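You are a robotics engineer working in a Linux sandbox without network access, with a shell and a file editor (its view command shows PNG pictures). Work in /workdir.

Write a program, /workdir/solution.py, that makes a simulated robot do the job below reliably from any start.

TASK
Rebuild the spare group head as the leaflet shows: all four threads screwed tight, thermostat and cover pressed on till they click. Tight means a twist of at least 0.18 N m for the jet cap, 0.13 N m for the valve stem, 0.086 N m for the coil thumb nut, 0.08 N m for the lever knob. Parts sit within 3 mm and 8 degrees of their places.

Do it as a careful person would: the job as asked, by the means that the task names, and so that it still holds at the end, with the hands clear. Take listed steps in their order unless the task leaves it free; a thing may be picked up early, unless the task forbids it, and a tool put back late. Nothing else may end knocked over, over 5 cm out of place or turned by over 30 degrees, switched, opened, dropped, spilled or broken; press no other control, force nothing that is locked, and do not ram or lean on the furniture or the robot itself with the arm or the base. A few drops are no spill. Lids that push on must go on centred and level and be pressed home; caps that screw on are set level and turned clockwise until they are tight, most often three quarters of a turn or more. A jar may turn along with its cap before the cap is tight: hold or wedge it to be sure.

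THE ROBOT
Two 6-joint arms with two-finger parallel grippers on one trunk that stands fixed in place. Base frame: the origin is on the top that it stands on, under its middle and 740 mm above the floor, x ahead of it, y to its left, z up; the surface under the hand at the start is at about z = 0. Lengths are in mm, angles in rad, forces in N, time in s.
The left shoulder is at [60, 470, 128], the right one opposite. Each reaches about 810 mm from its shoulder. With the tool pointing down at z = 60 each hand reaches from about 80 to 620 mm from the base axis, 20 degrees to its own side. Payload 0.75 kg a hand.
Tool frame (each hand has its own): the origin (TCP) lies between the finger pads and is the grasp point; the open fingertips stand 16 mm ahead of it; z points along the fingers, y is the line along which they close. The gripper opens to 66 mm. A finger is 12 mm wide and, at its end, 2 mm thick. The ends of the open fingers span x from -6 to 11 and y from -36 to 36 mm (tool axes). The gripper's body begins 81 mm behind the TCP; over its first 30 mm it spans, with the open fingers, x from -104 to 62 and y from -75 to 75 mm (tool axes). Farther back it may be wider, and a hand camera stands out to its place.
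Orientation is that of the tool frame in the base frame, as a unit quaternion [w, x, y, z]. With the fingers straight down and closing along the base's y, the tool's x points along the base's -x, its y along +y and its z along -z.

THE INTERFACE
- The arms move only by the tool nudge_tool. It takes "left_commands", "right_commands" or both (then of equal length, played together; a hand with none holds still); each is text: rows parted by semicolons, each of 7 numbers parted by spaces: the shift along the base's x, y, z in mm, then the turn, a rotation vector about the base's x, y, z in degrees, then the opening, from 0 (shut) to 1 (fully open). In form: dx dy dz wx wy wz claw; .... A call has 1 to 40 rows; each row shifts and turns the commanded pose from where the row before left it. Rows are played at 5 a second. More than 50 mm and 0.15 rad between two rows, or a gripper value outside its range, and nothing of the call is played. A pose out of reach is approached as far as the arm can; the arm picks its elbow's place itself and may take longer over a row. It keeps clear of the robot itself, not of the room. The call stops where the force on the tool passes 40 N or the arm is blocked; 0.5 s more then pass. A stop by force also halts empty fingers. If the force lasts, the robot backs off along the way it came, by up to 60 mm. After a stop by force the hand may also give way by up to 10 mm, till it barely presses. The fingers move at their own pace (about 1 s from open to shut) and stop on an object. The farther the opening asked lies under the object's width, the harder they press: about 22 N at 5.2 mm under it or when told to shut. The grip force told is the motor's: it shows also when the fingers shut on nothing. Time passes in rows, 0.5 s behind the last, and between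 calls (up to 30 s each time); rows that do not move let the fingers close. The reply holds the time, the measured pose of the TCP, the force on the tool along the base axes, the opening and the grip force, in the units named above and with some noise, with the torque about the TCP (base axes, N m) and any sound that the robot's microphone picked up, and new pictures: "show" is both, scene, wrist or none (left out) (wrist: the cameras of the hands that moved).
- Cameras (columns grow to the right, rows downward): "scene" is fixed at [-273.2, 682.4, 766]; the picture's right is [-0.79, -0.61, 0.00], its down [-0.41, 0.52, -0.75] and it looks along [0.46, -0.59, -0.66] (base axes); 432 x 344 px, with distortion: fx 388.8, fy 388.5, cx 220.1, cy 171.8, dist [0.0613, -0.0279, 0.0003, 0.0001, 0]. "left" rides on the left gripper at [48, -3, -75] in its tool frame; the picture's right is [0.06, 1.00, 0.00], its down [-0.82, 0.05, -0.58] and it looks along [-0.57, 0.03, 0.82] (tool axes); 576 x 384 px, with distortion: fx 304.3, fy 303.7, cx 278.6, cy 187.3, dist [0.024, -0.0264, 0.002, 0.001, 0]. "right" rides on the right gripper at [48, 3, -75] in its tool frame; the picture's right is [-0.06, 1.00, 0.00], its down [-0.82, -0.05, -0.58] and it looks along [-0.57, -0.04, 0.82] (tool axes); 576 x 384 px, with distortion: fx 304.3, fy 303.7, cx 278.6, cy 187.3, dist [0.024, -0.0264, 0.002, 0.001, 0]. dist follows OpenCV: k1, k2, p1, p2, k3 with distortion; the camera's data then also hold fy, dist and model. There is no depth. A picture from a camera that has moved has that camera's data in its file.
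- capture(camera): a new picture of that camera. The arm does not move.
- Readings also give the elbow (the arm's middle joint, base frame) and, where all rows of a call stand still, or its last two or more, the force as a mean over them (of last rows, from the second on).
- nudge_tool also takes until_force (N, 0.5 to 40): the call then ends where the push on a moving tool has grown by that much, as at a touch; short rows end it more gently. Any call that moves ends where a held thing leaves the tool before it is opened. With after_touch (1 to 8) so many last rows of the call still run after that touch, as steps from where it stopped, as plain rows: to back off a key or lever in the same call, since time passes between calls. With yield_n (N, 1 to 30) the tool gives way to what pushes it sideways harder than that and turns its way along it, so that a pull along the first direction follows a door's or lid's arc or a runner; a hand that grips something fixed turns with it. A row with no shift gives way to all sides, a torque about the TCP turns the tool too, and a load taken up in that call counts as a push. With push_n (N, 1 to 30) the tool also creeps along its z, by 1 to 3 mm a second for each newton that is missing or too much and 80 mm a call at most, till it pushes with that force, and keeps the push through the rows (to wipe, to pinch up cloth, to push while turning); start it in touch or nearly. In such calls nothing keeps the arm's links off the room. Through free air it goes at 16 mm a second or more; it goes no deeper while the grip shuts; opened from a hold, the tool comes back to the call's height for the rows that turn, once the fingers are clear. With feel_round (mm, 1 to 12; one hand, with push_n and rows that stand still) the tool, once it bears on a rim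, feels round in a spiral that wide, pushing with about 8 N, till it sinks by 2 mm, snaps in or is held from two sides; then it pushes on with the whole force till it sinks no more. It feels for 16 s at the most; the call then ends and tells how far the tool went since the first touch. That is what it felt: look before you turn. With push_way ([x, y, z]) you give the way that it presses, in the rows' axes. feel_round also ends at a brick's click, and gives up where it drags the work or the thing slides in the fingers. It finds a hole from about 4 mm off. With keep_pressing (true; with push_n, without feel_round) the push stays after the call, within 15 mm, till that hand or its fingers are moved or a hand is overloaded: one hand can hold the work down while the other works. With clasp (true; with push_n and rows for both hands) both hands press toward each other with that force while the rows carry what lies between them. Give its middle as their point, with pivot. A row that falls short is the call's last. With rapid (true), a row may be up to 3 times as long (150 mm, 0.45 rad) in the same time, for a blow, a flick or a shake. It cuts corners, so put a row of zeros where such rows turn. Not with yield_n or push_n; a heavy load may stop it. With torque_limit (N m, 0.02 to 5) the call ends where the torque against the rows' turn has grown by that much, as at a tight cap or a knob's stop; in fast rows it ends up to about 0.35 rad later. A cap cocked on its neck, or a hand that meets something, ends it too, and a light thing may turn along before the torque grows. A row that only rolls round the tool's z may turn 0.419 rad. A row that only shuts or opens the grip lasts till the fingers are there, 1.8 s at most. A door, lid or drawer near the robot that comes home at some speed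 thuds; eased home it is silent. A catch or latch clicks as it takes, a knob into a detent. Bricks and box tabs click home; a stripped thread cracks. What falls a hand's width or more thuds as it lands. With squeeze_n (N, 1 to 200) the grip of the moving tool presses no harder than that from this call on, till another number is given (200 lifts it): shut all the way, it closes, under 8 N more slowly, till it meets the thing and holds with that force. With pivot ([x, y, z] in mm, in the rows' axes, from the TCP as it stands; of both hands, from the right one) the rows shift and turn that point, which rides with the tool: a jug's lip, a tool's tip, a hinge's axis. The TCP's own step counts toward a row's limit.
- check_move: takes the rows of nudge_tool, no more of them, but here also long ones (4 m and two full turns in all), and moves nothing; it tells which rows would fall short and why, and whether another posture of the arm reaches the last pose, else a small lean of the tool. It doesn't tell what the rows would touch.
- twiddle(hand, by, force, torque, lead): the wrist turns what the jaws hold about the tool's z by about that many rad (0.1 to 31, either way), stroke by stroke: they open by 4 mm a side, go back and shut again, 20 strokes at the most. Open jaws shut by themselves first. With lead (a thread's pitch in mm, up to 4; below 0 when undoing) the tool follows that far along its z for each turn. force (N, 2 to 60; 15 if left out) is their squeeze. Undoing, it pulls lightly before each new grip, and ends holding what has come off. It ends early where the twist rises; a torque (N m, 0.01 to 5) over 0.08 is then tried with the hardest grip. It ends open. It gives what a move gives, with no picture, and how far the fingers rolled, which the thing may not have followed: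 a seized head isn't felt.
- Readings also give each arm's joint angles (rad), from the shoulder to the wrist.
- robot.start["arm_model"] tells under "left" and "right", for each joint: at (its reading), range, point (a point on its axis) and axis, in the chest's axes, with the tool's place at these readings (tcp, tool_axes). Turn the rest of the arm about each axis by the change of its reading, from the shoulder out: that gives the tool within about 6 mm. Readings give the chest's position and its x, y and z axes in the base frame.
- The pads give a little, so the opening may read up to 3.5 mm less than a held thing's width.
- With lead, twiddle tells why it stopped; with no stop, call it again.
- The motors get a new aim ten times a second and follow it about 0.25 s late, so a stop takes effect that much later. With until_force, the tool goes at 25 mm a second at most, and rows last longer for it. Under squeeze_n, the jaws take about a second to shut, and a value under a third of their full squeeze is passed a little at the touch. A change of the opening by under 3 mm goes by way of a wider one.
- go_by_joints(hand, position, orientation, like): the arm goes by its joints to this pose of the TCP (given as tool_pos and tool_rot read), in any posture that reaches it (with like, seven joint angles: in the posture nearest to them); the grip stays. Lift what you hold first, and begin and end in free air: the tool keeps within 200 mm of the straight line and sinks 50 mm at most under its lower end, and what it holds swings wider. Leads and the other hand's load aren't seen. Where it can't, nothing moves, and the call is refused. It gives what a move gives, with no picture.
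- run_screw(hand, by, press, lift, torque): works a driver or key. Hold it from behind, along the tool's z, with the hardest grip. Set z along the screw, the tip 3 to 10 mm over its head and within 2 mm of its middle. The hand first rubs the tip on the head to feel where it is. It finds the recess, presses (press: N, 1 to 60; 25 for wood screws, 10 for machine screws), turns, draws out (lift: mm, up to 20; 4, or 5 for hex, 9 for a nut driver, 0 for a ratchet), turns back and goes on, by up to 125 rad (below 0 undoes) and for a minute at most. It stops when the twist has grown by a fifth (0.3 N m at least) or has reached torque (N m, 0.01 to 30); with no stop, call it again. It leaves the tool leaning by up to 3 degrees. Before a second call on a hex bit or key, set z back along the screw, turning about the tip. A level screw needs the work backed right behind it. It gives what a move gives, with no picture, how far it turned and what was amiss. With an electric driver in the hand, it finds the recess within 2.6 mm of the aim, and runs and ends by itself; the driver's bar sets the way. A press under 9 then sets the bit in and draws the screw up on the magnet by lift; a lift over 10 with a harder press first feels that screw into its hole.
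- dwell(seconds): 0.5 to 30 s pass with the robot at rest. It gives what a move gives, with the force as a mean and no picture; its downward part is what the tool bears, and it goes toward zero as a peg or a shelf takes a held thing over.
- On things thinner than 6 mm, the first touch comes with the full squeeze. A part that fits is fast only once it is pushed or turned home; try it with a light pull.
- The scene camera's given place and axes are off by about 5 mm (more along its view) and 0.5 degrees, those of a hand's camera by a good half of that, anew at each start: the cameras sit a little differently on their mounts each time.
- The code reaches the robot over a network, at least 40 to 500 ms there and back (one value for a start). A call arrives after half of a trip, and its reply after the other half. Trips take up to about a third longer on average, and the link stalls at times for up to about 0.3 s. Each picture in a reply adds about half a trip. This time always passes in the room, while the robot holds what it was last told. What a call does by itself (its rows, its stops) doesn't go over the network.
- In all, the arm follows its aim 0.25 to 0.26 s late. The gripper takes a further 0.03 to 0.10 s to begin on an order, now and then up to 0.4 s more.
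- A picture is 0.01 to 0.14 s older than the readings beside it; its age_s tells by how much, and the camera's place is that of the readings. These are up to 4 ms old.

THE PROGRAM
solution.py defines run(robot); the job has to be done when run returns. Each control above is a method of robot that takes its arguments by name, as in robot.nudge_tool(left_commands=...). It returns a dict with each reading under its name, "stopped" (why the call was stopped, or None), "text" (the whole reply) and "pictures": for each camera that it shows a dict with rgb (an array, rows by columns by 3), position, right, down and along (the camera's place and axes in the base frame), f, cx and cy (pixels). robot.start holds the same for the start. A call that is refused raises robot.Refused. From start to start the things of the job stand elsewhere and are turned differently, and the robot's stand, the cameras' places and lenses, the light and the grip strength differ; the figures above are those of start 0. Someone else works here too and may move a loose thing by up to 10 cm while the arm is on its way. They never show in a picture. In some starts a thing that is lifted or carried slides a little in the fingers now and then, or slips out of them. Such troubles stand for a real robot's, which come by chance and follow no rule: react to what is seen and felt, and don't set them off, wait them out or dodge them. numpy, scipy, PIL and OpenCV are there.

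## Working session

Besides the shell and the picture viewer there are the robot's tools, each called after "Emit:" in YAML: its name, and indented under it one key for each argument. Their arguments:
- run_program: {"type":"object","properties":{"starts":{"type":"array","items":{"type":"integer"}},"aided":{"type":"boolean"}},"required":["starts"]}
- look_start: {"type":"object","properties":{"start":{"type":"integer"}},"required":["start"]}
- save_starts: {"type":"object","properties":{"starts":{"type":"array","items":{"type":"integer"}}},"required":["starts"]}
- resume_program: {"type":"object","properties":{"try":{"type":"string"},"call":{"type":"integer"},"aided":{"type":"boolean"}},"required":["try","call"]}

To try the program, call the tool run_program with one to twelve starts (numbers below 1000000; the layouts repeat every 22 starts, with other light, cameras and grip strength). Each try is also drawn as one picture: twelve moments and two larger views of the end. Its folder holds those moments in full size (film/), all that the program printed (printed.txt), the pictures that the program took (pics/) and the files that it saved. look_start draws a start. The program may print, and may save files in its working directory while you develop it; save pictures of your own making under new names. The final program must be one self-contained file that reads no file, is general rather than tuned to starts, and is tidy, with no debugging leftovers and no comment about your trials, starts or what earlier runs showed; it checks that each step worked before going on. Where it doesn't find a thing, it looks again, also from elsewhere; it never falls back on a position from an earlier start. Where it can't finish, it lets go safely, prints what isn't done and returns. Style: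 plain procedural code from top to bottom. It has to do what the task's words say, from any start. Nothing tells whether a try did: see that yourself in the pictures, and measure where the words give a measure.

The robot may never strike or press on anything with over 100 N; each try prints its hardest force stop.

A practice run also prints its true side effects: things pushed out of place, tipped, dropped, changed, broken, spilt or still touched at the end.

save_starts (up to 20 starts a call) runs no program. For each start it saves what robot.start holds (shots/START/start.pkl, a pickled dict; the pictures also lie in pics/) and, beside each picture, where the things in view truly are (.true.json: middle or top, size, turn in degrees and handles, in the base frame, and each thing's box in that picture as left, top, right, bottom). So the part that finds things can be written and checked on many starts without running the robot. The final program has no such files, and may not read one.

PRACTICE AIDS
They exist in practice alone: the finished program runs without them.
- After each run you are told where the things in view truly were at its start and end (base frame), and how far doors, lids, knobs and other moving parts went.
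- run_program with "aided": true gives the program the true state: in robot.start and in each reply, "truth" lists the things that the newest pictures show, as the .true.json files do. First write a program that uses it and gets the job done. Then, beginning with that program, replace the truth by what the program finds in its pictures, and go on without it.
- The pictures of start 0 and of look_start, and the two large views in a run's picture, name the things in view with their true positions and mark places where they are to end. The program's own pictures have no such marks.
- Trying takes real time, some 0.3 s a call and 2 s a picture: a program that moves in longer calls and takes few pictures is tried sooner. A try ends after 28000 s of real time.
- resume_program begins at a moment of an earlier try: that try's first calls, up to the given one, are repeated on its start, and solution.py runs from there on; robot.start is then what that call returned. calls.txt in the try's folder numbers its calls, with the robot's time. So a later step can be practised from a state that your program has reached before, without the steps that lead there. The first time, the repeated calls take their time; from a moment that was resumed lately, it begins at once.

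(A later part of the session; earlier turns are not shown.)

```bash
cd /workdir && cat src/a_head.py src/b_things.py
```

```text
"""Rebuilds the spare group head with two arms and their hand cameras.

Every thing is known by its shape. The outlines are fitted to the pictures, and one Kalman filter
keeps the poses of the things together with the errors of the arms' joints and camera mounts.
Lengths are in mm and angles in rad; a pose is a 4 x 4 matrix.
"""
import copy
import itertools

import cv2
import numpy as np
from numpy.linalg import inv, norm
from scipy.spatial import ConvexHull
from scipy.spatial.distance import cdist
from scipy.spatial.transform import Rotation

HANDS = ('left', 'right')
DEG = np.pi / 180
STATE = {}   # the robot, its last reply, the filter's covariance
ARMS = {}    # per hand: joint readings, offsets and commands, the opening, what it holds
BODIES = {}  # per name: shapes, parent, pose in the parent, place in the filter


# ---------------------------------------------------------------- poses

def skew(v):
    return np.array([[0, -v[2], v[1]], [v[2], 0, -v[0]], [-v[1], v[0], 0.]])


def pose(position=(0, 0, 0), turn=(0, 0, 0)):
    """The pose at a position, turned by a rotation vector."""
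    result = np.eye(4)
    result[:3, :3] = cv2.Rodrigues(np.array(turn, float))[0]
    result[:3, 3] = position
    return result


def rise(height):
    return pose((0, 0, height))


def spin(angle):
    return pose(turn=(0, 0, angle))


def difference(goal, start):
    """The shift and the rotation vector, in the outer frame, from one pose to another."""
    turn = Rotation.from_matrix(goal[:3, :3] @ start[:3, :3].T).as_rotvec()
    return np.r_[goal[:3, 3] - start[:3, 3], turn]


def between(start, goal, share):
    step = share * difference(goal, start)
    result = pose(turn=step[3:]) @ start
    result[:3, 3] = start[:3, 3] + step[:3]
    return result


def place(frame, points):
    return np.asarray(points, float) @ frame[:3, :3].T + frame[:3, 3]


def adjoint(frame):
    """Takes a small motion from a frame's own axes to the outer frame."""
    result = np.kron(np.eye(2), frame[:3, :3])
    result[:3, 3:] = skew(frame[:3, 3]) @ frame[:3, :3]
    return result


def heading(frame):
    return np.arctan2(frame[1, 0], frame[0, 0])


def tilt(frame):
    return np.arccos(np.clip(frame[2, 2], -1, 1))


# ---------------------------------------------------------------- shapes

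def lathe(profile, x=0., y=0.):
    """A turned shape, from (radius, height) pairs that run from the bottom outward and up."""
    return dict(profile=np.array(profile, float), centre=np.array([x, y, 0.]))


def solid(*side):
    """A turned shape that is closed at both ends."""
    return lathe([(0, side[0][1]), *side, (0, side[-1][1])])


def hollow(bore, depth, *side):
    """A turned shape with a bore in its foot."""
    return lathe([(0, depth), (bore, depth), (bore, 0), *side, (0, side[-1][1])])


def peg(radius, bottom, top):
    return solid((radius, bottom), (radius, top))


def tube(outer, inner, bottom, top, x=0., y=0.):
    return lathe([(inner, bottom), (outer, bottom), (outer, top), (inner, top), (inner, bottom)], x, y)


def hull(corners):
    """A convex shape with its sharp edges and the two faces beside each."""
    skin = ConvexHull(corners)
    normals = skin.equations[:, :3]
    edges = [(*np.delete(triangle, k), face, other)
             for face, triangle in enumerate(skin.simplices) for k, other in enumerate(skin.neighbors[face])
             if other > face and normals[face] @ normals[other] < .999]
    return dict(corners=skin.points, planes=skin.equations, edges=edges)


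def block(*spans):
    return hull(list(itertools.product(*spans)))


def outline(shape, eye, step):
    """Points on the edges that a shape shows to an eye: rows of point, tangent and weight."""
    rows = [np.zeros((0, 7))]

    def line(start, end, weight):
        length = norm(end - start)
        count = min(60, int(length / step) + 1)
        share = (np.arange(count)[:, None] + .5) / count
        rows.append(np.c_[start + share * (end - start), np.tile([*(end - start) / length, weight], (count, 1))])

    if 'lines' in shape:
        for start, end in shape['lines']:
            line(start, end, 1)
    elif 'planes' in shape:
        front = shape['planes'] @ [*eye, 1] > 0
        for i, j, a, b in shape['edges']:
            if front[a] or front[b]:
                line(shape['corners'][i], shape['corners'][j], .4 if front[a] and front[b] else 1)
    else:
        profile, centre = shape['profile'], shape['centre']
        x, y, z = eye - centre
        reach, bearing = np.hypot(x, y), np.arctan2(y, x)
        run = np.diff(profile, axis=0)
        normal = np.c_[run[:, 1], -run[:, 0]] / norm(run, axis=1)[:, None]
        level = normal[:, 1] * z - (normal * profile[:-1]).sum(1)
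        for i in range(0 if (profile[0] == profile[-1]).all() else 1, len(run)):
            radius, height = profile[i]
            angle = np.linspace(0, 2 * np.pi, int(np.clip(2 * np.pi * radius / step, 8, 150)), endpoint=False)
            a, b = (normal[k, 0] * reach * np.cos(angle - bearing) + level[k] > 0 for k in (i - 1, i))
            convex, sharp = run[i] @ normal[i - 1] < 0, normal[i] @ normal[i - 1] < .75
            weight = np.where(a & b, .4 * sharp, 1. * (a ^ b) * convex)
            cos, sin, zero = np.cos(angle), np.sin(angle), 0 * angle
            rows.append(np.c_[centre + np.c_[radius * cos, radius * sin, zero + height],
                              -sin, cos, zero, weight][weight > 0])
        for i in np.flatnonzero((abs(level) < abs(normal[:, 0]) * reach) & (norm(run, axis=1) > .7 * step)):
            for angle in bearing + np.array([-1, 1]) * np.arccos(-level[i] / normal[i, 0] / reach):
                line(*(centre + [r * np.cos(angle), r * np.sin(angle), h] for r, h in profile[i:i + 2]), 1)
    return np.vstack(rows)


def hides(shape, eye, points, slack=.8):
    """Which of the points a shape hides from an eye."""
    result = np.zeros(len(points), bool)
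    length = norm(eye - points, axis=1)
    way = (eye - points) / length[:, None]
    if 'planes' in shape:
        rate = way @ shape['planes'][:, :3].T
        reach = -(points @ shape['planes'][:, :3].T + shape['planes'][:, 3] + .03) / (rate + 1e-12)
        enter, leave = np.where(rate < 0, reach, slack).max(1), np.where(rate >= 0, reach, np.inf).min(1)
        return enter.clip(slack) < np.minimum(leave, length)
    if 'profile' in shape:
        profile, start = shape['profile'], points - shape['centre']
        flat, mixed = (way[:, :2] ** 2).sum(1), (start[:, :2] * way[:, :2]).sum(1)
        closest = (-mixed / (flat + 1e-12)).clip(0, length)
        near = norm(start[:, :2] + closest[:, None] * way[:, :2], axis=1) < profile[:, 0].max() + .1
        if not near.any():
            return result
        start, way, length = start[near], way[near], length[near, None]
        (r0, z0), (dr, dz) = profile[:-1].T, np.diff(profile, axis=0).T
        u, v = r0 * dz + dr * (start[:, 2:] - z0), dr * way[:, 2:]
        a = dz ** 2 * flat[near, None] - v * v + 1e-12
        b = dz ** 2 * mixed[near, None] - u * v
        square = np.where(dz == 0, 0, b * b - a * (dz ** 2 * (start[:, :2] ** 2).sum(1)[:, None] - u * u))
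        for sign in (-1, 1):
            t = (sign * np.sqrt(square.clip(0)) - b) / a
            r = np.hypot(start[:, :1] + t * way[:, :1], start[:, 1:2] + t * way[:, 1:2]) - r0
            share = (r * dr + (start[:, 2:] + t * way[:, 2:] - z0) * dz) / (dr * dr + dz * dz)
            result[near] |= ((square >= 0) & (t > slack) & (t < length) & (abs(share - .5) <= .5)
                             & (abs(r - share * dr) < .05)).any(1)
    return result


# ---------------------------------------------------------------- the things of the job

# The head's frame: origin on the table under the middle of the brass disc, x toward the lever.
JET, VALVE, LEVER = (29.2, 0), (-25.8, 0), (101.2, 0)
HEATER_1, HEATER_2, PROBE, SWITCH = (15.9, 37.9), (-15.9, 37.9), (-15.7, -38), (16, -38)
DISC_TOP = 62.
HEAD = [block((-78, 116), (-71.8, 71.8), (7.7, 7.9)),
        lathe([(0, 30), (58.4, 30), (58.4, 49.7), (54.9, 49.7), (54.9, 60.5), (53.4, 62), (0, 62)]),
        tube(7.8, 5.7, 62, 83.9, *HEATER_1), tube(7.8, 5.7, 62, 83.9, *HEATER_2),
        tube(8.7, 4.4, 62, 73.8, *JET), tube(8.75, 6.45, 62, 73.8, *VALVE),
        tube(6.35, 4, 62, 83.9, *PROBE), tube(10.7, 8.7, 62, 66.9, *SWITCH),
        lathe([(0, 45), (3.8, 45), (3.8, 87.3), (7, 87.3), (7, 89.3), (4, 89.3), (4, 98.4), (3, 99.4), (0, 99.4)],
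              *LEVER)]

# The mat's frame: origin on the table under the mat's middle, x along its short side.
MAT_TOP = 8.
SEAL = [tube(12.75, 9.6, 0, 4)]
HEATER = [solid((2.9, 0), (3.5, 1.5), (3.5, 21)), solid((6.5, 21), (6.9, 22.5), (6.9, 37))]
HEXAGON = [(radius * np.sin(a), radius * np.cos(a), z)
           for a in np.arange(6) * np.pi / 3 for radius, z in ((6, 11), (6, 20.5))]


def part(shapes, slot, socket, mouth, seat, width, grip, **more):
    """slot: its place on the mat. mouth, seat: its foot's height in the head as it meets its socket, and at home.
    width, grip: how wide it is where the fingertips take it, and how far that is above its foot.
    More: flats (first and step of the turns at which it has flats), alike (either end may be up), click,
    tight (twist) with start (height on the start of its thread), rim (radius of a wall to grip), over (least
    height to come in at), hand and driver (which hand places and turns it)."""
    return dict(shapes=shapes, slot=slot, socket=socket, mouth=mouth, seat=seat, width=width, grip=grip, **more)


PARTS = {
    'jet seal': part(SEAL, (26, -126, 15), JET, 74, 62, 25, 0, alike=True),
    'valve seal': part(SEAL, (78, -126, 15), VALVE, 74, 62, 25, 0, alike=True),
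    'jet': part([peg(3.8, 0, 11), hull(HEXAGON), tube(.9, .8, 20.6, 21)], (-26, -126, 8), JET, 74, 63, 11, 13,
                flats=(30, 60)),
    'strainer': part([hollow(7.2, 14, (8.15, 0), (8.15, 15), (7.3, 16))], (-78, -126, 8), JET, 84, 74, 16, 5),
    'jet cap': part([hollow(10, 25, (13.3, 0), (13.3, 28.3), (11.6, 30))], (-78, -70, 8), JET, 90, 66, 26.6, 14,
                    tight=.18, start=70),
    'plunger': part([solid((4.9, 0), (5.85, 1.5), (5.85, 23.9), (5.2, 25.9), (2.8, 25.9), (2.8, 31.3), (1.75, 32.5))],
                    (-26, -70, 8), VALVE, 74, 62, 11.5, 15),
    'spring': part([tube(4.95, 4, 0, 12.9)], (26, -70, 8), VALVE, 95, 88, 9.6, 4, alike=True),
    'valve stem': part([hollow(9.5, 10, (13.25, 0), (13.25, 13.6), (8.2, 13.6), (8.2, 43.6), (3.85, 43.6),
                               (3.85, 58.8), (3.1, 59.5))], (78, -70, 8), VALVE, 102, 66, 26.5, 4, tight=.13, start=70),
    'first heater': part(HEATER, (-26, -14, 8), HEATER_1, 84, 63, 14, 24),
    'second heater': part(HEATER, (-78, -14, 8), HEATER_2, 84, 63, 14, 24),
    'thermostat': part([solid((8.1, 0), (8.1, 17.1), (7, 20.1), (2.6, 20.1), (2.6, 20.4))],
                       (78, -14, 8), SWITCH, 67, 62, 15.8, 9, click=True),
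    'probe': part([solid((2.1, 0), (2.7, 1.5), (2.7, 20.5)), solid((6, 20.5), (6.35, 22), (6.35, 37.8))],
                  (26, -14, 8), PROBE, 84, 63, 12.7, 24),
    'coil': part([block((-14.8, 14.8), (-14.8, 14.8), (0, 31.6)), lathe([(9.9, 31.7), (8.9, 31.7), (8.9, 31.3)]),
                  lathe([(8.9, .3), (8.9, -.1), (9.9, -.1)])],
                 (-68, 52, 8), VALVE, 110, 80, 30, 20, flats=(0, 90), over=140, alike=True),
    'washer': part([tube(10.45, 5, 0, 4)], (-5, 52, 15), VALVE, 126, 112, 21, 0, alike=True),
    'thumb nut': part([tube(10.55, 4.6, 0, 10.5)], (55, 52, 8), VALVE, 126, 116, 21, 3, tight=.086, start=123,
                      alike=True),
    'jacket': part([tube(57.8, 56.3, 0, 80)], None, (0, 0), 62, 50, 2, 62, hand='right', rim=57, over=140, alike=True),
    'lever knob': part([hollow(4.4, 10, (10.55, 0), (10.6, 10.4), (12.65, 28.5), (11.7, 33.8), (6, 38))],
                       (55, 122, 8), LEVER, 101, 89, 24.5, 20, tight=.08, start=96, driver='right'),
    'cover': part([solid((60, 0), (60.3, 17.5), (58, 19.8), (14.4, 19.8), (14.4, 32.5), (12.9, 34))],
                  None, (0, 0), 130, 118, 29, 22, click=True, hand='right'),
}


def corners_of(name):
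    """Points that span a part, in its own frame."""
    circle = np.arange(16) * np.pi / 8
    return np.vstack([[(r * np.cos(a), r * np.sin(a), z) for r, z in shape['profile'] for a in circle]
                      if 'profile' in shape else shape['corners'] for shape in PARTS[name]['shapes']])


CORNERS = {name: corners_of(name) for name in PARTS}
TOP = {name: corners[:, 2].max() for name, corners in CORNERS.items()}


def stand(radius, pin, name):
    return lathe([(0, 8), (radius, 8), (radius, 14.9), (pin, 14.9), (pin, 18.3), (0, 18.3)], *PARTS[name]['slot'][:2])


def cup(outer, inner, top, name):
    return tube(outer, inner, MAT_TOP, top, *PARTS[name]['slot'][:2])


MAT = [block((-104, 103.7), (-158.5, 160.2), (7.7, 7.9)),
       stand(10.7, 8.5, 'jet seal'), stand(10.7, 8.5, 'valve seal'), stand(6.9, 2.9, 'washer'),
       lathe([(0, 8), (2.4, 8), (2.4, 13.5), (0, 13.5)], *PARTS['spring']['slot'][:2]),
       cup(7.8, 5, 19, 'jet'), cup(9.65, 6.9, 14.9, 'plunger'), cup(6.9, 4, 21.5, 'probe'),
       cup(8.9, 6, 21.5, 'first heater'), cup(8.9, 6, 21.5, 'second heater')]

# ---------------------------------------------------------------- the robot

SHOULDER = dict(left=np.array([60, 470, 128.]), right=np.array([60, -470, 128.]))
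LINKS = np.array([(0, 0, 0), (0, 0, 0), (59.5, 0, 300), (0, 0, 200), (0, 0, 100), (0, 0, 199.85)])
PITCHING = np.array([0, 1, 1, 0, 1, 0], bool)
CLOCKWISE = dict(left=-1., right=1.)  # the sense of the other joints, about the tool's z
TIP = 16.                           # the fingertips' place along the tool's z
FULL_OPENING = 66.
DOWN = pose(turn=(0, np.pi, 0))     # fingers down, the camera looking along +x
FINGER = [(8.22, 1.58, TIP), (8.22, 0, TIP), (-1.67, 0, TIP), (-1.67, 1.58, TIP),
          (21.4, 30.2, -50), (21.4, 6.6, -50), (-25.8, 6.6, -50), (-25.8, 30.2, -50)]
KNUCKLE = list(itertools.product((-30, 26), (5, 50), (-80, -39)))
GRIPPER = block((-104, 62), (-75, 75), (-200, -81))


def both_fingers(points, opening):
    return [(np.array(points, float) + (0, opening / 2, 0)) * (1, side, 1) for side in (-1, 1)]


def finger_solids(opening):
    padded = [np.add(corner, margin) for corner in FINGER for margin in itertools.product((-.6, .6), repeat=3)]
    return [hull(points) for piece in (padded, KNUCKLE) for points in both_fingers(piece, opening)]


def finger_edges(opening):
    return [dict(lines=[(p[0], .6 * p[0] + .4 * p[4]), (p[1], p[2]), (p[2], .5 * p[2] + .5 * p[6])])
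            for p in both_fingers(FINGER, opening)]


def kinematics(hand, angles):
    """The tool's pose at these joint angles, and each joint's motion as a column (shift at the origin, turn)."""
    frame, columns = pose(SHOULDER[hand]), []
    for link, angle, pitching in zip(LINKS, angles, PITCHING):
        axis = np.array([0, 1., 0] if pitching else [0, 0, CLOCKWISE[hand]])
        frame = frame @ pose(link, axis * angle)
        axis = frame[:3, :3] @ axis
        columns.append([*skew(frame[:3, 3]) @ axis, *axis])
    return frame, np.array(columns).T


def posture(hand, tool):
    """The joint angles for a tool pose, with the elbow up and the wrist bent down."""
    x, y, z = place(tool, -LINKS[5]) - SHOULDER[hand]
    upper, fore, kink = norm(LINKS[2]), LINKS[3, 2] + LINKS[4, 2], np.arctan2(LINKS[2, 0], LINKS[2, 2])
    bend = np.arccos(np.clip((x * x + y * y + z * z - upper ** 2 - fore ** 2) / (2 * upper * fore), -1, 1))
    waist = np.arctan2(y, x)
    shoulder = np.arctan2(np.hypot(x, y), z) - np.arctan2(fore * np.sin(bend), upper + fore * np.cos(bend)) - kink
    wrist = (inv(spin(waist) @ pose(turn=(0, shoulder + bend + kink, 0))) @ tool)[:3, :3]
    twist, pitch, turn = np.arctan2(wrist[1, 2], wrist[0, 2]), np.arccos(wrist[2, 2]), np.arctan2(wrist[2, 1], -wrist[2, 0])
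    return np.array([waist, shoulder, bend + kink, twist, pitch, turn]) * np.where(PITCHING, 1, CLOCKWISE[hand])


def rates_at(columns, frame):
    """How each joint shifts and turns a frame that rides with the tool."""
    return adjoint(pose(-frame[:3, 3])) @ columns


def joint_angles(reply, hand):
    """The six joint readings, sharpened by the reading of the tool's pose."""
    angles = np.delete(np.array(reply[hand + '_joint angles'], float), 2)
    w, x, y, z = reply[hand + '_tool_rot']
    told = pose(reply[hand + '_tool_pos'], Rotation.from_quat([x, y, z, w]).as_rotvec())
    tool, columns = kinematics(hand, angles)
    weight = 1 / np.array([.12, .12, .12, .0008, .0008, .0008])
    rates = rates_at(columns, tool) * weight[:, None]
    return angles + np.linalg.solve(rates.T @ rates + np.eye(6) / .0007 ** 2,
                                    rates.T @ (weight * difference(told, tool)))
```

```bash
cd /workdir && cat src/c_filter.py src/d_vision.py
```

```text
# ---------------------------------------------------------------- the filter

WOBBLE = np.array([.3, .3, .3, .12 * DEG, .12 * DEG, .12 * DEG])  # what fixed joint offsets leave unexplained


def spread(across, up, tilt, turn):
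    """Standard deviations of a pose, the angles given in degrees."""
    return np.array([across, across, up, tilt * DEG, tilt * DEG, turn * DEG])


def add_unknowns(deviations):
    count = len(STATE['cov'])
    STATE['cov'] = np.pad(STATE['cov'], (0, 6))
    STATE['cov'][count:, count:] = np.diag(np.square(deviations))
    return slice(count, count + 6)


def add_body(name, shapes, parent, frame, deviations):
    BODIES[name] = dict(shapes=shapes, parent=parent, pose=frame, at=add_unknowns(deviations))


def where(name):
    """A body's pose in the base frame."""
    if name is None:
        return np.eye(4)
    if name in HANDS:
        return kinematics(name, ARMS[name]['angles'] + ARMS[name]['offsets'])[0] @ BODIES[name]['pose']
    return where(BODIES[name]['parent']) @ BODIES[name]['pose']


def dependence(name):
    """How the filter's unknowns move a body in the base frame."""
    if name is None:
        return np.zeros((6, len(STATE['cov'])))
    result = dependence(BODIES[name]['parent'])
    result[:, BODIES[name]['at']] += adjoint(where(name))
    if name in HANDS:
        result[:, ARMS[name]['at']] += kinematics(name, ARMS[name]['angles'] + ARMS[name]['offsets'])[1]
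    return result


def relative(name, other):
    """How the filter's unknowns move a body against another, in the first one's axes."""
    return adjoint(inv(where(name))) @ (dependence(name) - dependence(other))


def correct(change):
    for body in BODIES.values():
        body['pose'] = body['pose'] @ pose(*change[body['at']].reshape(2, 3))
    for arm in ARMS.values():
        arm['offsets'] = arm['offsets'] + change[arm['at']]


def attach(name, parent):
    """Lets a body ride with another parent from now on."""
    mapping = np.eye(len(STATE['cov']))
    mapping[BODIES[name]['at']] = relative(name, parent)
    STATE['cov'] = mapping @ STATE['cov'] @ mapping.T
    BODIES[name].update(pose=inv(where(parent)) @ where(name), parent=parent)


def put(name, parent, frame, deviations):
    """Starts a body's estimate afresh."""
    at = BODIES[name]['at']
    STATE['cov'][at, :] = STATE['cov'][:, at] = 0
    STATE['cov'][at, at] = np.diag(np.square(deviations))
    BODIES[name].update(pose=frame, parent=parent)


def loosen(name, deviations, about=np.eye(4)):
    """Admits that a body may have moved; the deviations hold in a frame given in the body's own."""
    at, root = BODIES[name]['at'], adjoint(about) * deviations
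    STATE['cov'][at, at] += root @ root.T


def measure(rows, errors, deviations):
    cov = STATE['cov']
    gain = cov @ rows.T @ inv(rows @ cov @ rows.T + np.diag(np.square(deviations)))
    STATE['cov'] = cov - gain @ rows @ cov
    correct(gain @ errors)


def snapshot():
    return (STATE['cov'].copy(), {name: copy.copy(body) for name, body in BODIES.items()},
            {hand: arm['offsets'] for hand, arm in ARMS.items()})


def restore(saved):
    STATE['cov'] = saved[0].copy()
    for name, body in saved[1].items():
        BODIES[name].update(body)
    for hand, offsets in saved[2].items():
        ARMS[hand]['offsets'] = offsets


def take_readings(reply):
    STATE['reply'] = reply
    for hand, arm in ARMS.items():
        angles = joint_angles(reply, hand)
        kept = np.exp(-abs(angles - arm['angles']).sum() / .6)
        at = BODIES[hand]['at']
        STATE['cov'][at, :] *= kept
        STATE['cov'][:, at] *= kept
        loosen(hand, WOBBLE * np.sqrt(1 - kept ** 2))
        BODIES[hand]['pose'] = between(np.eye(4), BODIES[hand]['pose'], kept)
        arm.update(angles=angles, opening=reply[hand + '_grip_width'])


def begin(robot):
    STATE.update(robot=robot, reply=robot.start, heard=[], clicked=set(), strayed=set(),
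                 cov=np.zeros((0, 0)), random=np.random.default_rng(0))
    BODIES.clear()
    for hand, side in zip(HANDS, (1, -1)):
        angles = joint_angles(robot.start, hand)
        ARMS[hand] = dict(angles=angles, command=angles, adrift=False, sag=np.zeros(6), offsets=np.zeros(6), claw=1.,
                          at=add_unknowns(np.full(6, 2 * DEG)), opening=robot.start[hand + '_grip_width'])
        add_body(hand, [], None, np.eye(4), WOBBLE)
        right, along = np.array([.0598 * side, .99821, 0]), np.array([-.5736, .03436 * side, .81841])
        mount = pose((47.6, -2.8 * side, -75.6))
        mount[:3, :3] = np.c_[right, np.cross(along, right), along]
        add_body(hand + ' camera', [], hand, mount, spread(2, 3.5, .25, .25))


# ---------------------------------------------------------------- seeing

DIRECTIONS = 8      # edge directions told apart in a search
CHANCE = .3         # an edge found this well speaks neither for nor against a thing
OPPONENT = np.array([(.33, .5, .3), (.4, -.5, .3), (.27, 0, -.6)], np.float32)  # brightness and two colour contrasts


def make_view(hand, picture):
    image = cv2.GaussianBlur(picture['rgb'].astype(np.float32) @ OPPONENT, (0, 0), .6)
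    hands = {side: finger_solids(ARMS[side]['opening']) + [GRIPPER] * (side != hand) for side in HANDS}
    return dict(picture, hand=hand, camera=hand + ' camera', hands=hands, maps={},
                slopes=(cv2.Scharr(image, -1, 1, 0) / 32, cv2.Scharr(image, -1, 0, 1) / 32))


def pixels(view, points):
    """Where points in the camera's frame show in the picture."""
    depth = points[..., 2].clip(1)
    x, y = points[..., 0] / depth, points[..., 1] / depth
    k1, k2, p1, p2 = (float(k) for k in view['dist'][:4])
    square = np.minimum(x * x + y * y, 2)
    scale = 1 + square * (k1 + k2 * square)
    return np.stack([view['f'] * (x * scale + 2 * p1 * x * y + p2 * (square + 2 * x * x)) + view['cx'],
                     view['fy'] * (y * scale + 2 * p2 * x * y + p1 * (square + 2 * y * y)) + view['cy']], -1)


def in_picture(view, spots, margin):
    return ((spots > margin) & (spots < np.array(view['rgb'].shape[1::-1]) - 1 - margin)).all(-1)


def visible_edges(view, names, spacing=3.):
    """The outline points of these bodies that the camera should see, as arrays over the points."""
    camera = where(view['camera'])
    eye, to_camera = camera[:3, 3], inv(camera)
    rows = [np.zeros((0, 9))]
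    for index, name in enumerate(names):
        frame = where(name)
        step = spacing * max(90, norm(frame[:3, 3] - eye)) / view['f']
        for shape in BODIES[name]['shapes']:
            found = outline(shape, place(inv(frame), eye), step)
            rows.append(np.c_[place(frame, found[:, :3]), found[:, 3:6] @ frame[:3, :3].T, found[:, 6],
                              np.tile([index, len(rows)], (len(found), 1))])
    rows = np.vstack(rows)
    inside = place(to_camera, rows[:, :3])
    rows = rows[(inside[:, 2] > 30) & in_picture(view, pixels(view, inside), 4)]
    for name in [name for name, body in BODIES.items() if body['shapes'] or name in HANDS]:
        to_body = inv(where(name))
        for shape in BODIES[name]['shapes'] or view['hands'][name]:
            rows = rows[~hides(shape, place(to_body, eye), place(to_body, rows[:, :3]))]
    points = rows[:, :3]
    spots = pixels(view, place(to_camera, points))
    rates = np.stack([pixels(view, place(to_camera, points + step)) - spots for step in .01 * np.eye(3)], -1) / .01
    along = np.einsum('nij,nj->ni', rates, rows[:, 3:6])
    normals = np.c_[-along[:, 1], along[:, 0]] / (norm(along, axis=1)[:, None] + 1e-9)
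    return dict(points=points, spots=spots, normals=normals, rates=rates, weight=rows[:, 6],
                body=rows[:, 7].astype(int), shape=rows[:, 8].astype(int))


def edges_across(view, spots, normals, reach):
    """The edges of the picture along each normal: their distances, and their strengths from 0 to 1."""
    distance = np.arange(-reach - .5, reach + .6, .5)
    path = spots[:, None] + distance[:, None] * normals[:, None]
    nx, ny = normals[:, None, :1], normals[:, None, 1:]
    beside = np.concatenate([-ny, nx], -1)
    dx, dy = (sum(cv2.remap(slope, (path + k * beside).astype(np.float32), None, cv2.INTER_CUBIC,
                            borderMode=cv2.BORDER_REPLICATE) for k in (-1, 0, 1)) / 3 for slope in view['slopes'])
    across, along = norm(dx * nx + dy * ny, axis=2), norm(dy * nx - dx * ny, axis=2)
    before, here, after = across[:, :-2], across[:, 1:-1], across[:, 2:]
    peak = (here > before) & (here >= after)
    power = (here - 1.5 * along[:, 1:-1]).clip(0) ** 2
    return (distance[1:-1] + peak * .25 * (after - before) / np.maximum(2 * here - before - after, 1e-6),
            peak * power / (power + 9))


def edge_maps(view, blur):
    """Per direction, how strongly each pixel lies on an edge of that direction rather than in clutter."""
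    maps = view['maps']
    if not maps:
        dx, dy = view['slopes']
        xx, xy, yy = (np.einsum('ijk,ijk->ij', a, b) for a, b in ((dx, dx), (dx, dy), (dy, dy)))
        across = [np.sqrt(abs(float(np.cos(a)) ** 2 * xx + float(np.sin(2 * a)) * xy + float(np.sin(a)) ** 2 * yy))
                  for a in np.arange(DIRECTIONS) * np.pi / DIRECTIONS]
        power = (np.array(across) - 2 * np.roll(across, DIRECTIONS // 2, axis=0)).clip(0) ** 2
        strength = power / (power + 12)
        maps[0] = strength - strength.mean(0)
    if blur not in maps:
        maps[blur] = np.array([cv2.GaussianBlur(layer, (0, 0), blur) for layer in maps[0]]) * np.hypot(1, blur / 1.5)
    return maps[blur]


def search(view, name, members):
    """The correction under which a body's outline, and that of its members, best lies on edges of the picture.

    Poses are drawn from what the filter allows; the best are kept and varied on ever sharper edges."""
    random, rows, frame = STATE['random'], relative(name, view['camera']), where(name)
    cov = rows @ STATE['cov'] @ rows.T + 1e-12 * np.eye(6)
    seen = visible_edges(view, members)
    if len(seen['weight']) < 8:
        return np.zeros(len(STATE['cov']))
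    picks = random.permutation(len(seen['weight']))[:250]
    points, weight = place(inv(frame), seen['points'][picks]), seen['weight'][picks]
    rates = seen['rates'][picks] @ frame[:3, :3]
    rates = np.concatenate([rates, np.cross(points[:, None], rates)], -1).reshape(-1, 6)
    sight = rates.T @ rates / len(points)
    sizes = np.sqrt(np.linalg.eigvals(cov @ sight).real.clip(0))
    if sizes.max() < 2:
        return np.zeros(len(STATE['cov']))
    normals = seen['normals'][picks]
    direction = np.arctan2(normals[:, 1], normals[:, 0])
    to_camera = inv(where(view['camera'])) @ frame
    blurs = [blur for blur in (6, 6, 3, 3) if blur < sizes.max()] + [1.5, 1.5]
    count = int(np.clip(40 * np.prod(np.maximum(1, sizes / blurs[0])), 300, 8000))
    poses = 1.3 * random.standard_normal((count, 6)) @ np.linalg.cholesky(cov).T
    for blur in blurs:
        turns = to_camera[:3, :3] @ Rotation.from_rotvec(poses[:, 3:]).as_matrix()
        moved = (points @ turns.transpose(0, 2, 1) + place(to_camera, poses[:, :3])[:, None]).astype(np.float32)
        spots = pixels(view, moved)
        inside = in_picture(view, spots, 0)
        spots = np.where(inside[..., None], spots + .5, 0).astype(int)
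        turned = direction + (poses[:, 3:] @ to_camera[2, :3])[:, None]
        layer = np.rint(turned * DIRECTIONS / np.pi).astype(int) % DIRECTIONS
        score = (edge_maps(view, blur)[layer, spots[..., 1], spots[..., 0]] * inside) @ weight / weight.sum()
        best = poses[np.argsort(.003 * ((poses @ inv(cov)) * poses).sum(1) - score)[:40]]
        jitter = np.linalg.cholesky(inv(4 * inv(cov) + 6 * sight / blur ** 2))
        poses = np.r_[best, np.repeat(best, 10, axis=0) + random.standard_normal((400, 6)) @ jitter.T]
    return STATE['cov'] @ rows.T @ inv(cov) @ best[0]


def fit(view, names, searches=()):
    """Updates the filter with the outlines of these bodies.

    Returns for each how well its edges were found (0 to 1) and how many points of it were in view."""
    cov, total = STATE['cov'], np.zeros(len(STATE['cov']))
    for name in searches:
        change = search(view, name, [n for n in names if name in (n, BODIES[n]['parent'])])
        correct(change)
        total += change
    for widths in ((3, 2.5, 2, 1.5), (1.5, 1.2, 1, 1)):
        seen = visible_edges(view, names)
        if not len(seen['weight']):
            return {name: (0., 0) for name in names}
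        distance, strength = edges_across(view, seen['spots'], seen['normals'], int(2.5 * widths[0] + 1))
        push = np.einsum('ni,nij->nj', seen['normals'], seen['rates'])
        push = np.c_[push, np.cross(seen['points'], push)]
        rates, camera = np.zeros((len(push), len(cov))), dependence(view['camera'])
        for index in np.unique(seen['body']):
            own = seen['body'] == index
            rates[own] = push[own] @ (dependence(names[index]) - camera)
        shared = .015 * np.bincount(seen['shape'])[seen['shape']]   # the points of one shape err together
        change = np.zeros(len(cov))
        for width in widths:
            belief = strength * np.exp(-.5 * ((distance - (rates @ change)[:, None]) / width) ** 2)
            support = belief.sum(1)
            weight = seen['weight'] * support / (support + .25) / ((.5 * width) ** 2 + shared)
            shrink = np.eye(len(cov)) + cov @ (rates.T * weight) @ rates
            wanted = (belief * distance).sum(1) / (support + 1e-9)
            change = np.linalg.solve(shrink, cov @ (rates.T @ (weight * wanted)) - total)
        correct(change)
        total += change
        if abs(rates @ change).max() < .3:
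            break
    cov = np.linalg.solve(shrink, cov)
    STATE['cov'] = (cov + cov.T) / 2
    view['seen'] = dict(seen, found=belief.max(1), spots=seen['spots'] + seen['normals'] * (rates @ change)[:, None])
    amount = np.bincount(seen['body'], seen['weight'], len(names))
    found = np.bincount(seen['body'], seen['weight'] * belief.max(1), len(names))
    return {name: (found[i] / (amount[i] + 1e-9), amount[i]) for i, name in enumerate(names)}


def checked_edges(view, names):
    """The visible edges of these bodies, each point with its weight times how much better than chance it shows."""
    seen = visible_edges(view, names)
    seen['gain'] = seen['weight']
    if len(seen['weight']):
        distance, strength = edges_across(view, seen['spots'], seen['normals'], 3)
        seen['gain'] = seen['weight'] * ((strength * np.exp(-.5 * distance ** 2)).max(1) - CHANCE)
    return seen


def by_direction(normals):
    """Shares of each edge point in four directions, so that a lone straight edge cannot pass for an outline."""
    return (normals @ np.array([(1, .707, 0, -.707), (0, .707, 1, .707)])) ** 2


def showing(view, name):
    """How well a part shows where it is believed to be, above chance, and how many points of it are in view.
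    Edges that it shares with other things count for nothing; edges that it should hide count against it."""
    own, shapes, to_part = checked_edges(view, [name]), BODIES[name]['shapes'], inv(where(name))
    BODIES[name]['shapes'] = []
    rest = checked_edges(view, [other for other, body in BODIES.items() if body['shapes']])
    BODIES[name]['shapes'] = shapes
    apart = own['spots'][:, None] - rest['spots']
    shared = ((norm(apart, axis=2) < 2.5) & (abs((apart * rest['normals']).sum(2)) < 1.2)
              & (abs(own['normals'] @ rest['normals'].T) > .92))
    eye, points = place(to_part, where(view['camera'])[:3, 3]), place(to_part, rest['points'])
    hidden = np.any([hides(shape, eye, points) for shape in shapes], axis=0) & ~shared.any(0)
    shares, amount = by_direction(own['normals']), own['weight'].sum()
    weakest = min((own['gain'] * ~shared.any(1)) @ shares / (own['weight'] @ shares + 2))
    return weakest - max(0, rest['gain'] @ hidden) / (amount + 4), amount


def calibrate_mount(hand):
    """Finds how the camera sits on its hand from the outline of the open fingers."""
    view = make_view(hand, STATE['reply']['pictures'][hand])
    BODIES[hand]['shapes'] = finger_edges(ARMS[hand]['opening'])
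    quality = fit(view, [hand], [hand])[hand][0]
    BODIES[hand]['shapes'] = []
    return quality > .6
```

```bash
cd /workdir && cat src/e_motion.py
```

```text
# ---------------------------------------------------------------- moving

JOINT_NOISE = np.array([.7, 2.5, 1.2, 3, 3.5, 2]) / 1000  # how far from its aim a driven joint comes to rest
IDLE = np.array([.5, .7, .5, .3, .3, .3])                 # how near its band's edge a joint that stands is left
LEARNING = np.array([.6, .6, .6, .3, .3, .3])             # the share of a joint's miss that is allowed for next time
STIFFNESS = np.array([43, 265, 227, 10, 37, 10]) * 1000.   # N mm per rad
ROUGH = spread(1.2, 1.2, .2, .5)                          # what counts as equally bad errors on the way ...
FINE = spread(.4, .5, 1, 2)                               # ... just before a touch ...
UPRIGHT = spread(.5, .8, .25, 1)                          # ... and along a part or its socket
PLACE_ONLY = spread(1, 1, 1e4, 1e4)
FINGERTIPS = rise(TIP)
COMFORT = np.array([(-2.6, -.75, 1.1, -1.2, .7, -2.5), (2.6, 1.1, 2.75, 1.2, 1.95, 2.5)])
STRETCHED = .55                                           # an elbow straighter than this is hard to steer
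# Kept clear of, as upright cylinders (x, y, radius, top): the robot's own feet and the stretch where the leaflet leans.
KEEP_OUT = [(*SHOULDER[hand][:2], 80, 160) for hand in HANDS] + [(0, 0, 55, 110)] + [
    (x, y, 45, top) for x, top in ((380, 110), (450, 260)) for y in range(-240, 241, 60)]


class Trouble(Exception):
    """A step did not work; it can be tried again."""


class Unfinished(Exception):
    """The job cannot go on."""


def call(control, **arguments):
    reply = getattr(STATE['robot'], control)(**arguments)
    take_readings(reply)
    STATE['heard'] += [sound for sound in ('snap', 'pop') if sound in reply.get('heard', '')]
    return reply


def slack(hand, angles):
    """By friction each joint rests anywhere in a band beside its command: the bands' middles and half widths."""
    reach = norm(kinematics(hand, angles)[0][:2, 3] - SHOULDER[hand][:2])
    return (np.array([0, .07 * reach - 22, 5, 0, 1, 0]) / 1000 + ARMS[hand]['sag'],
            np.array([3.3, 5 + .03 * reach, 5.5, 3.5, 4, 1.5]) / 1000)


def lead(hand):
    """Per joint, from -1 to 1: toward which edge of its band the command pulls it."""
    arm = ARMS[hand]
    middle, half = slack(hand, arm['angles'])
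    return np.clip((arm['command'] + middle - arm['angles']) / half, -1, 1)


def rows_between(hand, first, second):
    step = difference(kinematics(hand, second)[0], kinematics(hand, first)[0])
    count = int(max(norm(step[:3]) / 48, norm(step[3:]) / .145)) + 1
    return [np.r_[step[:3], step[3:] / DEG] / count] * count


def as_commands(hand, rows):
    claw = ARMS[hand]['claw']
    return {hand + '_commands': ';'.join(' '.join('%.4f' % value for value in (*row, claw)) for row in rows)}


def resting_command(hand):
    """The command in the middle of each joint's band. A stop leaves the command about there."""
    angles = ARMS[hand]['angles']
    return angles - slack(hand, angles)[0]


def follow(hand, path, take_up=.0005, opening=None, rest=1, touch=False, relax=False, **options):
    """Plays a path of joint angles, each command set ahead of its joint by the friction band."""
    arm = ARMS[hand]
    if any(angles[2] < min(STRETCHED, arm['angles'][2]) for angles in path):
        raise Trouble(f'the {hand} arm does not reach that far')
    if opening is not None:
        arm['claw'] = float(np.clip(opening / FULL_OPENING, 0, 1))
    previous, side, command, rows = arm['angles'], lead(hand), arm['command'], []
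    for angles in path:
        driven = abs(angles - previous) > 1e-5
        side = np.clip(side + 2 * (angles - previous) / take_up * len(path) ** .5, -1, 1)
        middle, half = slack(hand, angles)
        aim = np.where(driven | relax, angles - middle + half * side * np.where(driven, 1, IDLE), command)
        rows += rows_between(hand, command, aim)
        previous, command = angles, aim
    rows += [np.zeros(6)] * rest
    start = arm['angles']
    for first in range(0, len(rows), 40):
        reply = call('nudge_tool', **as_commands(hand, rows[first:first + 40]), **options)
        if reply['stopped'] or 'out of reach' in reply['text']:
            arm.update(command=resting_command(hand), adrift=True)
            if 'left the tool' in (reply['stopped'] or ''):
                raise Trouble('it slipped out of the fingers')
            return False
    arm['command'] = command
    if path and not touch:
        asked, missed = previous - start, driven * (arm['angles'] - previous)
        stuck = driven & (abs(asked) > .0005) & ((arm['angles'] - start) * asked < .3 * asked ** 2)
        if arm['adrift']:
            arm.update(command=command + missed, adrift=False)
        else:
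            arm['sag'] = arm['sag'] + LEARNING * (missed.clip(-.015, .015) - .4 * stuck * side * half)
    return True


def anchor_command(hand):
    """Sets the commanded pose outright, to where the tool is, so that it is known exactly."""
    reply = STATE['reply']
    angles = ARMS[hand]['angles']
    call('go_by_joints', hand=hand, position=reply[hand + '_tool_pos'], orientation=reply[hand + '_tool_rot'],
         like=reply[hand + '_joint angles'])
    ARMS[hand].update(command=angles, adrift=False)


def solve(hand, angles, goal, carried, tolerance=ROUGH, free=slice(None)):
    """The joint readings, near these, at which a frame that rides with the tool comes closest to a goal."""
    angles = angles.copy()
    for _ in range(25):
        tool, columns = kinematics(hand, angles + ARMS[hand]['offsets'])
        frame = tool @ BODIES[hand]['pose'] @ carried
        rates = rates_at(columns, frame)[:, free] / tolerance[:, None]
        step = np.linalg.lstsq(rates, difference(goal, frame) / tolerance, rcond=None)[0]
        angles[free] += step / max(1, norm(step) / .3)
        if norm(step) < 1e-4:
            break
    return angles


def miss(hand, goal, carried):
    return difference(goal, where(hand) @ carried)


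def joint_rates(hand, carried):
    arm = ARMS[hand]
    return rates_at(kinematics(hand, arm['angles'] + arm['offsets'])[1], where(hand) @ carried)


def steer(hand, goal, carried, tolerance=UPRIGHT, pace=8., **options):
    """A short straight move. Joints that would have to turn back through their friction band stay as they are,
    where the others can make up for them."""
    start = where(hand) @ carried
    error = difference(goal, start)
    rates = joint_rates(hand, carried) / tolerance[:, None]
    side, half = lead(hand), slack(hand, ARMS[hand]['angles'])[1]

    def cost(free):
        step = np.linalg.lstsq(rates[:, free], error / tolerance, rcond=None)[0]
        doubt = (JOINT_NOISE[free] + .1 * half[free] * abs(np.sign(step) - side[free])) * norm(rates[:, free], axis=0)
        return norm(rates[:, free] @ step - error / tolerance) ** 2 + norm(doubt) ** 2

    free = min((list(joints) for size in range(1, 7) for joints in itertools.combinations(range(6), size)), key=cost)
    count = int(max(norm(error[:3]) / pace, norm(error[3:]) / .1)) + 1
    path = [ARMS[hand]['angles']]
    for row in range(count):
        path.append(solve(hand, path[-1], between(start, goal, (row + 1) / count), carried, tolerance, free))
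    return follow(hand, path[1:], **options)


def settle(hand, goal, carried, across, up, tries=5):
    """Corrects until the carried frame lies this close to its goal."""
    for attempt in range(tries + 1):
        error = miss(hand, goal, carried)
        if norm(error[:2]) < across and abs(error[2]) < up:
            return True
        if attempt == tries or not steer(hand, goal, carried, ROUGH if norm(error[:2]) > 3 else FINE):
            return False


def line_up(hand, goal, carried, within=.3, tries=6):
    """Sets waist and elbow so that the shoulder alone will lower the carried frame onto its goal."""
    for attempt in range(tries + 1):
        angles, rates = ARMS[hand]['angles'], joint_rates(hand, carried)
        aim = solve(hand, angles, goal, carried, PLACE_ONLY, [0, 1, 2])
        aside = abs(aim - angles) * norm(rates[:2] - np.outer(rates[:2, 1], rates[2] / rates[2, 1]), axis=0)
        if norm(aside) < within + .03 * attempt:
            return True
        if attempt == tries or not follow(hand, [np.where(aside > within / 2, aim, angles)]):
            return False


def lower(hand, depth, carried, pace=3., **options):
    """Lowers the carried frame by the shoulder alone."""
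    step = np.eye(6)[1] * depth / -joint_rates(hand, carried)[2, 1]
    shares = np.linspace(0, 1, int(abs(depth) / pace) + 2)[1:]
    return follow(hand, [ARMS[hand]['angles'] + share * step for share in shares], touch=True, **options)


def press(hand, force, carried):
    """Pushes straight down on the carried frame with a force, reached in steps. No force lets the arm go slack."""
    angles = ARMS[hand]['angles']
    bend = -force * joint_rates(hand, carried)[2] / STIFFNESS
    return follow(hand, [angles + share * bend for share in np.linspace(0, 1, int(force / 4) + 2)[1:]], touch=True,
                  relax=True)


def ease(hand):
    """Sets each command to the middle of its joint's band, where the arm neither pushes nor creeps."""
    aim = resting_command(hand)
    call('nudge_tool', **as_commands(hand, rows_between(hand, ARMS[hand]['command'], aim)))
    ARMS[hand]['command'] = aim


def wrist_angle(hand):
    """How far the last joint stands clockwise, seen from above."""
    return CLOCKWISE[hand] * ARMS[hand]['angles'][5]


def roll(hand, angle, **options):
    """Turns the last joint alone until its command stands at this angle, clockwise."""
    arm = ARMS[hand]
    turn = angle - CLOCKWISE[hand] * arm['command'][5]
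    count = int(abs(turn) / .4) + 1
    row = np.r_[0, 0, 0, kinematics(hand, arm['command'])[0][:3, 2] * turn / count / DEG]
    stopped = call('nudge_tool', **as_commands(hand, [row] * count), **options)['stopped']
    arm['command'] = resting_command(hand) if stopped else np.r_[arm['command'][:5], CLOCKWISE[hand] * angle]
    return not stopped


def twist(hand):
    """The torque with which the hand turns clockwise, in N m."""
    return -np.dot(STATE['reply'][hand + '_torque'], kinematics(hand, ARMS[hand]['angles'])[0][:3, 2])


def lift(hand, height, **options):
    return steer(hand, rise(height) @ where(hand) @ FINGERTIPS, FINGERTIPS, **options)


def pillars(names):
    """These things as upright cylinders: rows of x, y, radius and top."""
    rows = []
    for name in names:
        frame = where(name)
        for shape in BODIES[name]['shapes']:
            if 'profile' in shape:
                for radius, height in shape['profile']:
                    x, y, z = place(frame, shape['centre'] + (0, 0, height))
                    rows.append((x, y, radius, z + radius * norm(frame[2, :2])))
            elif name in PARTS:
                corners = place(frame, shape['corners'])
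                middle = corners.mean(0)[:2]
                rows.append((*middle, norm(corners[:, :2] - middle, axis=1).max(), corners[:, 2].max()))
    rows = np.reshape(rows, (-1, 4))
    covered = ((norm(rows[:, None, :2] - rows[:, :2], axis=2) < 1) & (rows[:, None, 2:] <= rows[:, 2:] + .01).all(2)
               & (rows[:, None, 2:].sum(2) < rows[:, 2:].sum(1)))
    return rows[~covered.any(1)]


def obstacles(but=None):
    return np.r_[pillars(name for name, body in BODIES.items() if name != but and body['parent'] not in HANDS),
                 KEEP_OUT]


def travel(hand, goal, carried=FINGERTIPS, berth=75., **options):
    """A long move: up over what stands between, across and down. The carried frame is the lowest thing moved."""
    arm, start, things = ARMS[hand], where(hand) @ carried, obstacles()[:-len(KEEP_OUT)]
    line = np.linspace(start[:2, 3], goal[:2, 3], 30)
    near = norm(line[:, None] - things[:, :2], axis=2).min(0) - things[:, 2] < berth
    height = things[near, 3].max(initial=0) + 22
    corners = [start, *(rise(max(0, height - end[2, 3])) @ end for end in (start, goal)), goal]
    path = [arm['angles']]
    for first, second in zip(corners, corners[1:]):
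        origin, step = path[-1], difference(second, first)
        swing = posture(hand, second @ inv(BODIES[hand]['pose'] @ carried)) - arm['offsets'] - origin
        size = max(norm(step[:3]) / 32, norm(step[3:]) / .11, abs(swing).max() / .16)
        if size > .1:
            for share in np.linspace(0, 1, int(size) + 3)[1:]:
                share = (share + np.sin(np.pi / 2 * share) ** 2) / 2
                frame = kinematics(hand, origin + share * swing + arm['offsets'])[0] @ BODIES[hand]['pose'] @ carried
                frame[:3, 3] = first[:3, 3] + share * step[:3]
                path.append(solve(hand, origin + share * swing, frame, carried))
    if not follow(hand, path[1:], take_up=.015, rest=2, **options) and (
            STATE['reply']['stopped'] or norm(miss(hand, goal, carried)[:3]) > 15):
        raise Trouble(STATE['reply']['stopped'] or f'the {hand} hand did not get there')


def strain(hand, tool):
    """How far a tool pose takes the joints out of their comfortable ranges."""
    angles = posture(hand, tool) - ARMS[hand]['offsets']
    return norm((angles - angles.clip(*COMFORT)) / .06) ** 2 + 4 * (1 - np.cos(angles[5]))


def reachable(hand, tools):
    """Whether the arm can take the tool to each of these poses in turn."""
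    previous = ARMS[hand]['command']
    poses = [kinematics(hand, previous)[0]]
    for tool in tools:
        angles = posture(hand, tool) - ARMS[hand]['offsets']
        if angles[2] < STRETCHED + .1:
            return False
        count = int(abs(angles - previous).max() / .8) + 2
        line = np.linspace(poses[-1][:3, 3], kinematics(hand, angles)[0][:3, 3], count)
        for position, step in list(zip(line, np.linspace(previous, angles, count)))[1:]:
            poses.append(kinematics(hand, step)[0])
            poses[-1][:3, 3] = position
        previous = angles
    rows = [difference(second, first) / (1, 1, 1, DEG, DEG, DEG) for first, second in zip(poses, poses[1:])]
    return 'fall short' not in STATE['robot'].check_move(**as_commands(hand, rows))['text']


def fingers(hand, opening, **options):
    return follow(hand, [], opening=opening, **options)


def floor_under(spots):
    """The height of the known surface under each of these points."""
    heights = np.zeros(len(spots))
    for name in ('mat', 'head'):
        inside = place(inv(where(name)), spots)[:, :2]
        corners = BODIES[name]['shapes'][0]['corners'][:, :2]
        heights[((inside > corners.min(0)) & (inside < corners.max(0))).all(1)] = MAT_TOP
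    heights[norm(inside, axis=1) < 54] = DISC_TOP
    return heights


def crowding(tool, opening, things):
    """How hard the hand would crowd the things, and the surface under it, at this tool pose."""
    rungs = np.linspace(FINGER[:4], FINGER[4:], 12).reshape(4 * 12, 3)
    knuckle = list(itertools.product(np.linspace(-30, 26, 6), np.linspace(5, 50, 5), [-39]))
    body = list(itertools.product(np.linspace(-104, 62, 12), np.linspace(-75, 75, 10), [-78]))
    camera = [(66, y, -62) for y in (-24, 0, 24)]
    points = place(tool, np.vstack([*both_fingers(rungs, opening), *both_fingers(knuckle, opening), body, camera]))
    things = things[things[:, 3] > points[:, 2].min() - 8]
    gap = np.maximum(cdist(points[:, :2], things[:, :2]) - things[:, 2], points[:, 2:] - things[:, 3])
    return ((8 - gap.min(0)).clip(0) ** 2).sum() + 10 * max(0, (floor_under(points) - points[:, 2]).max()) ** 2
```

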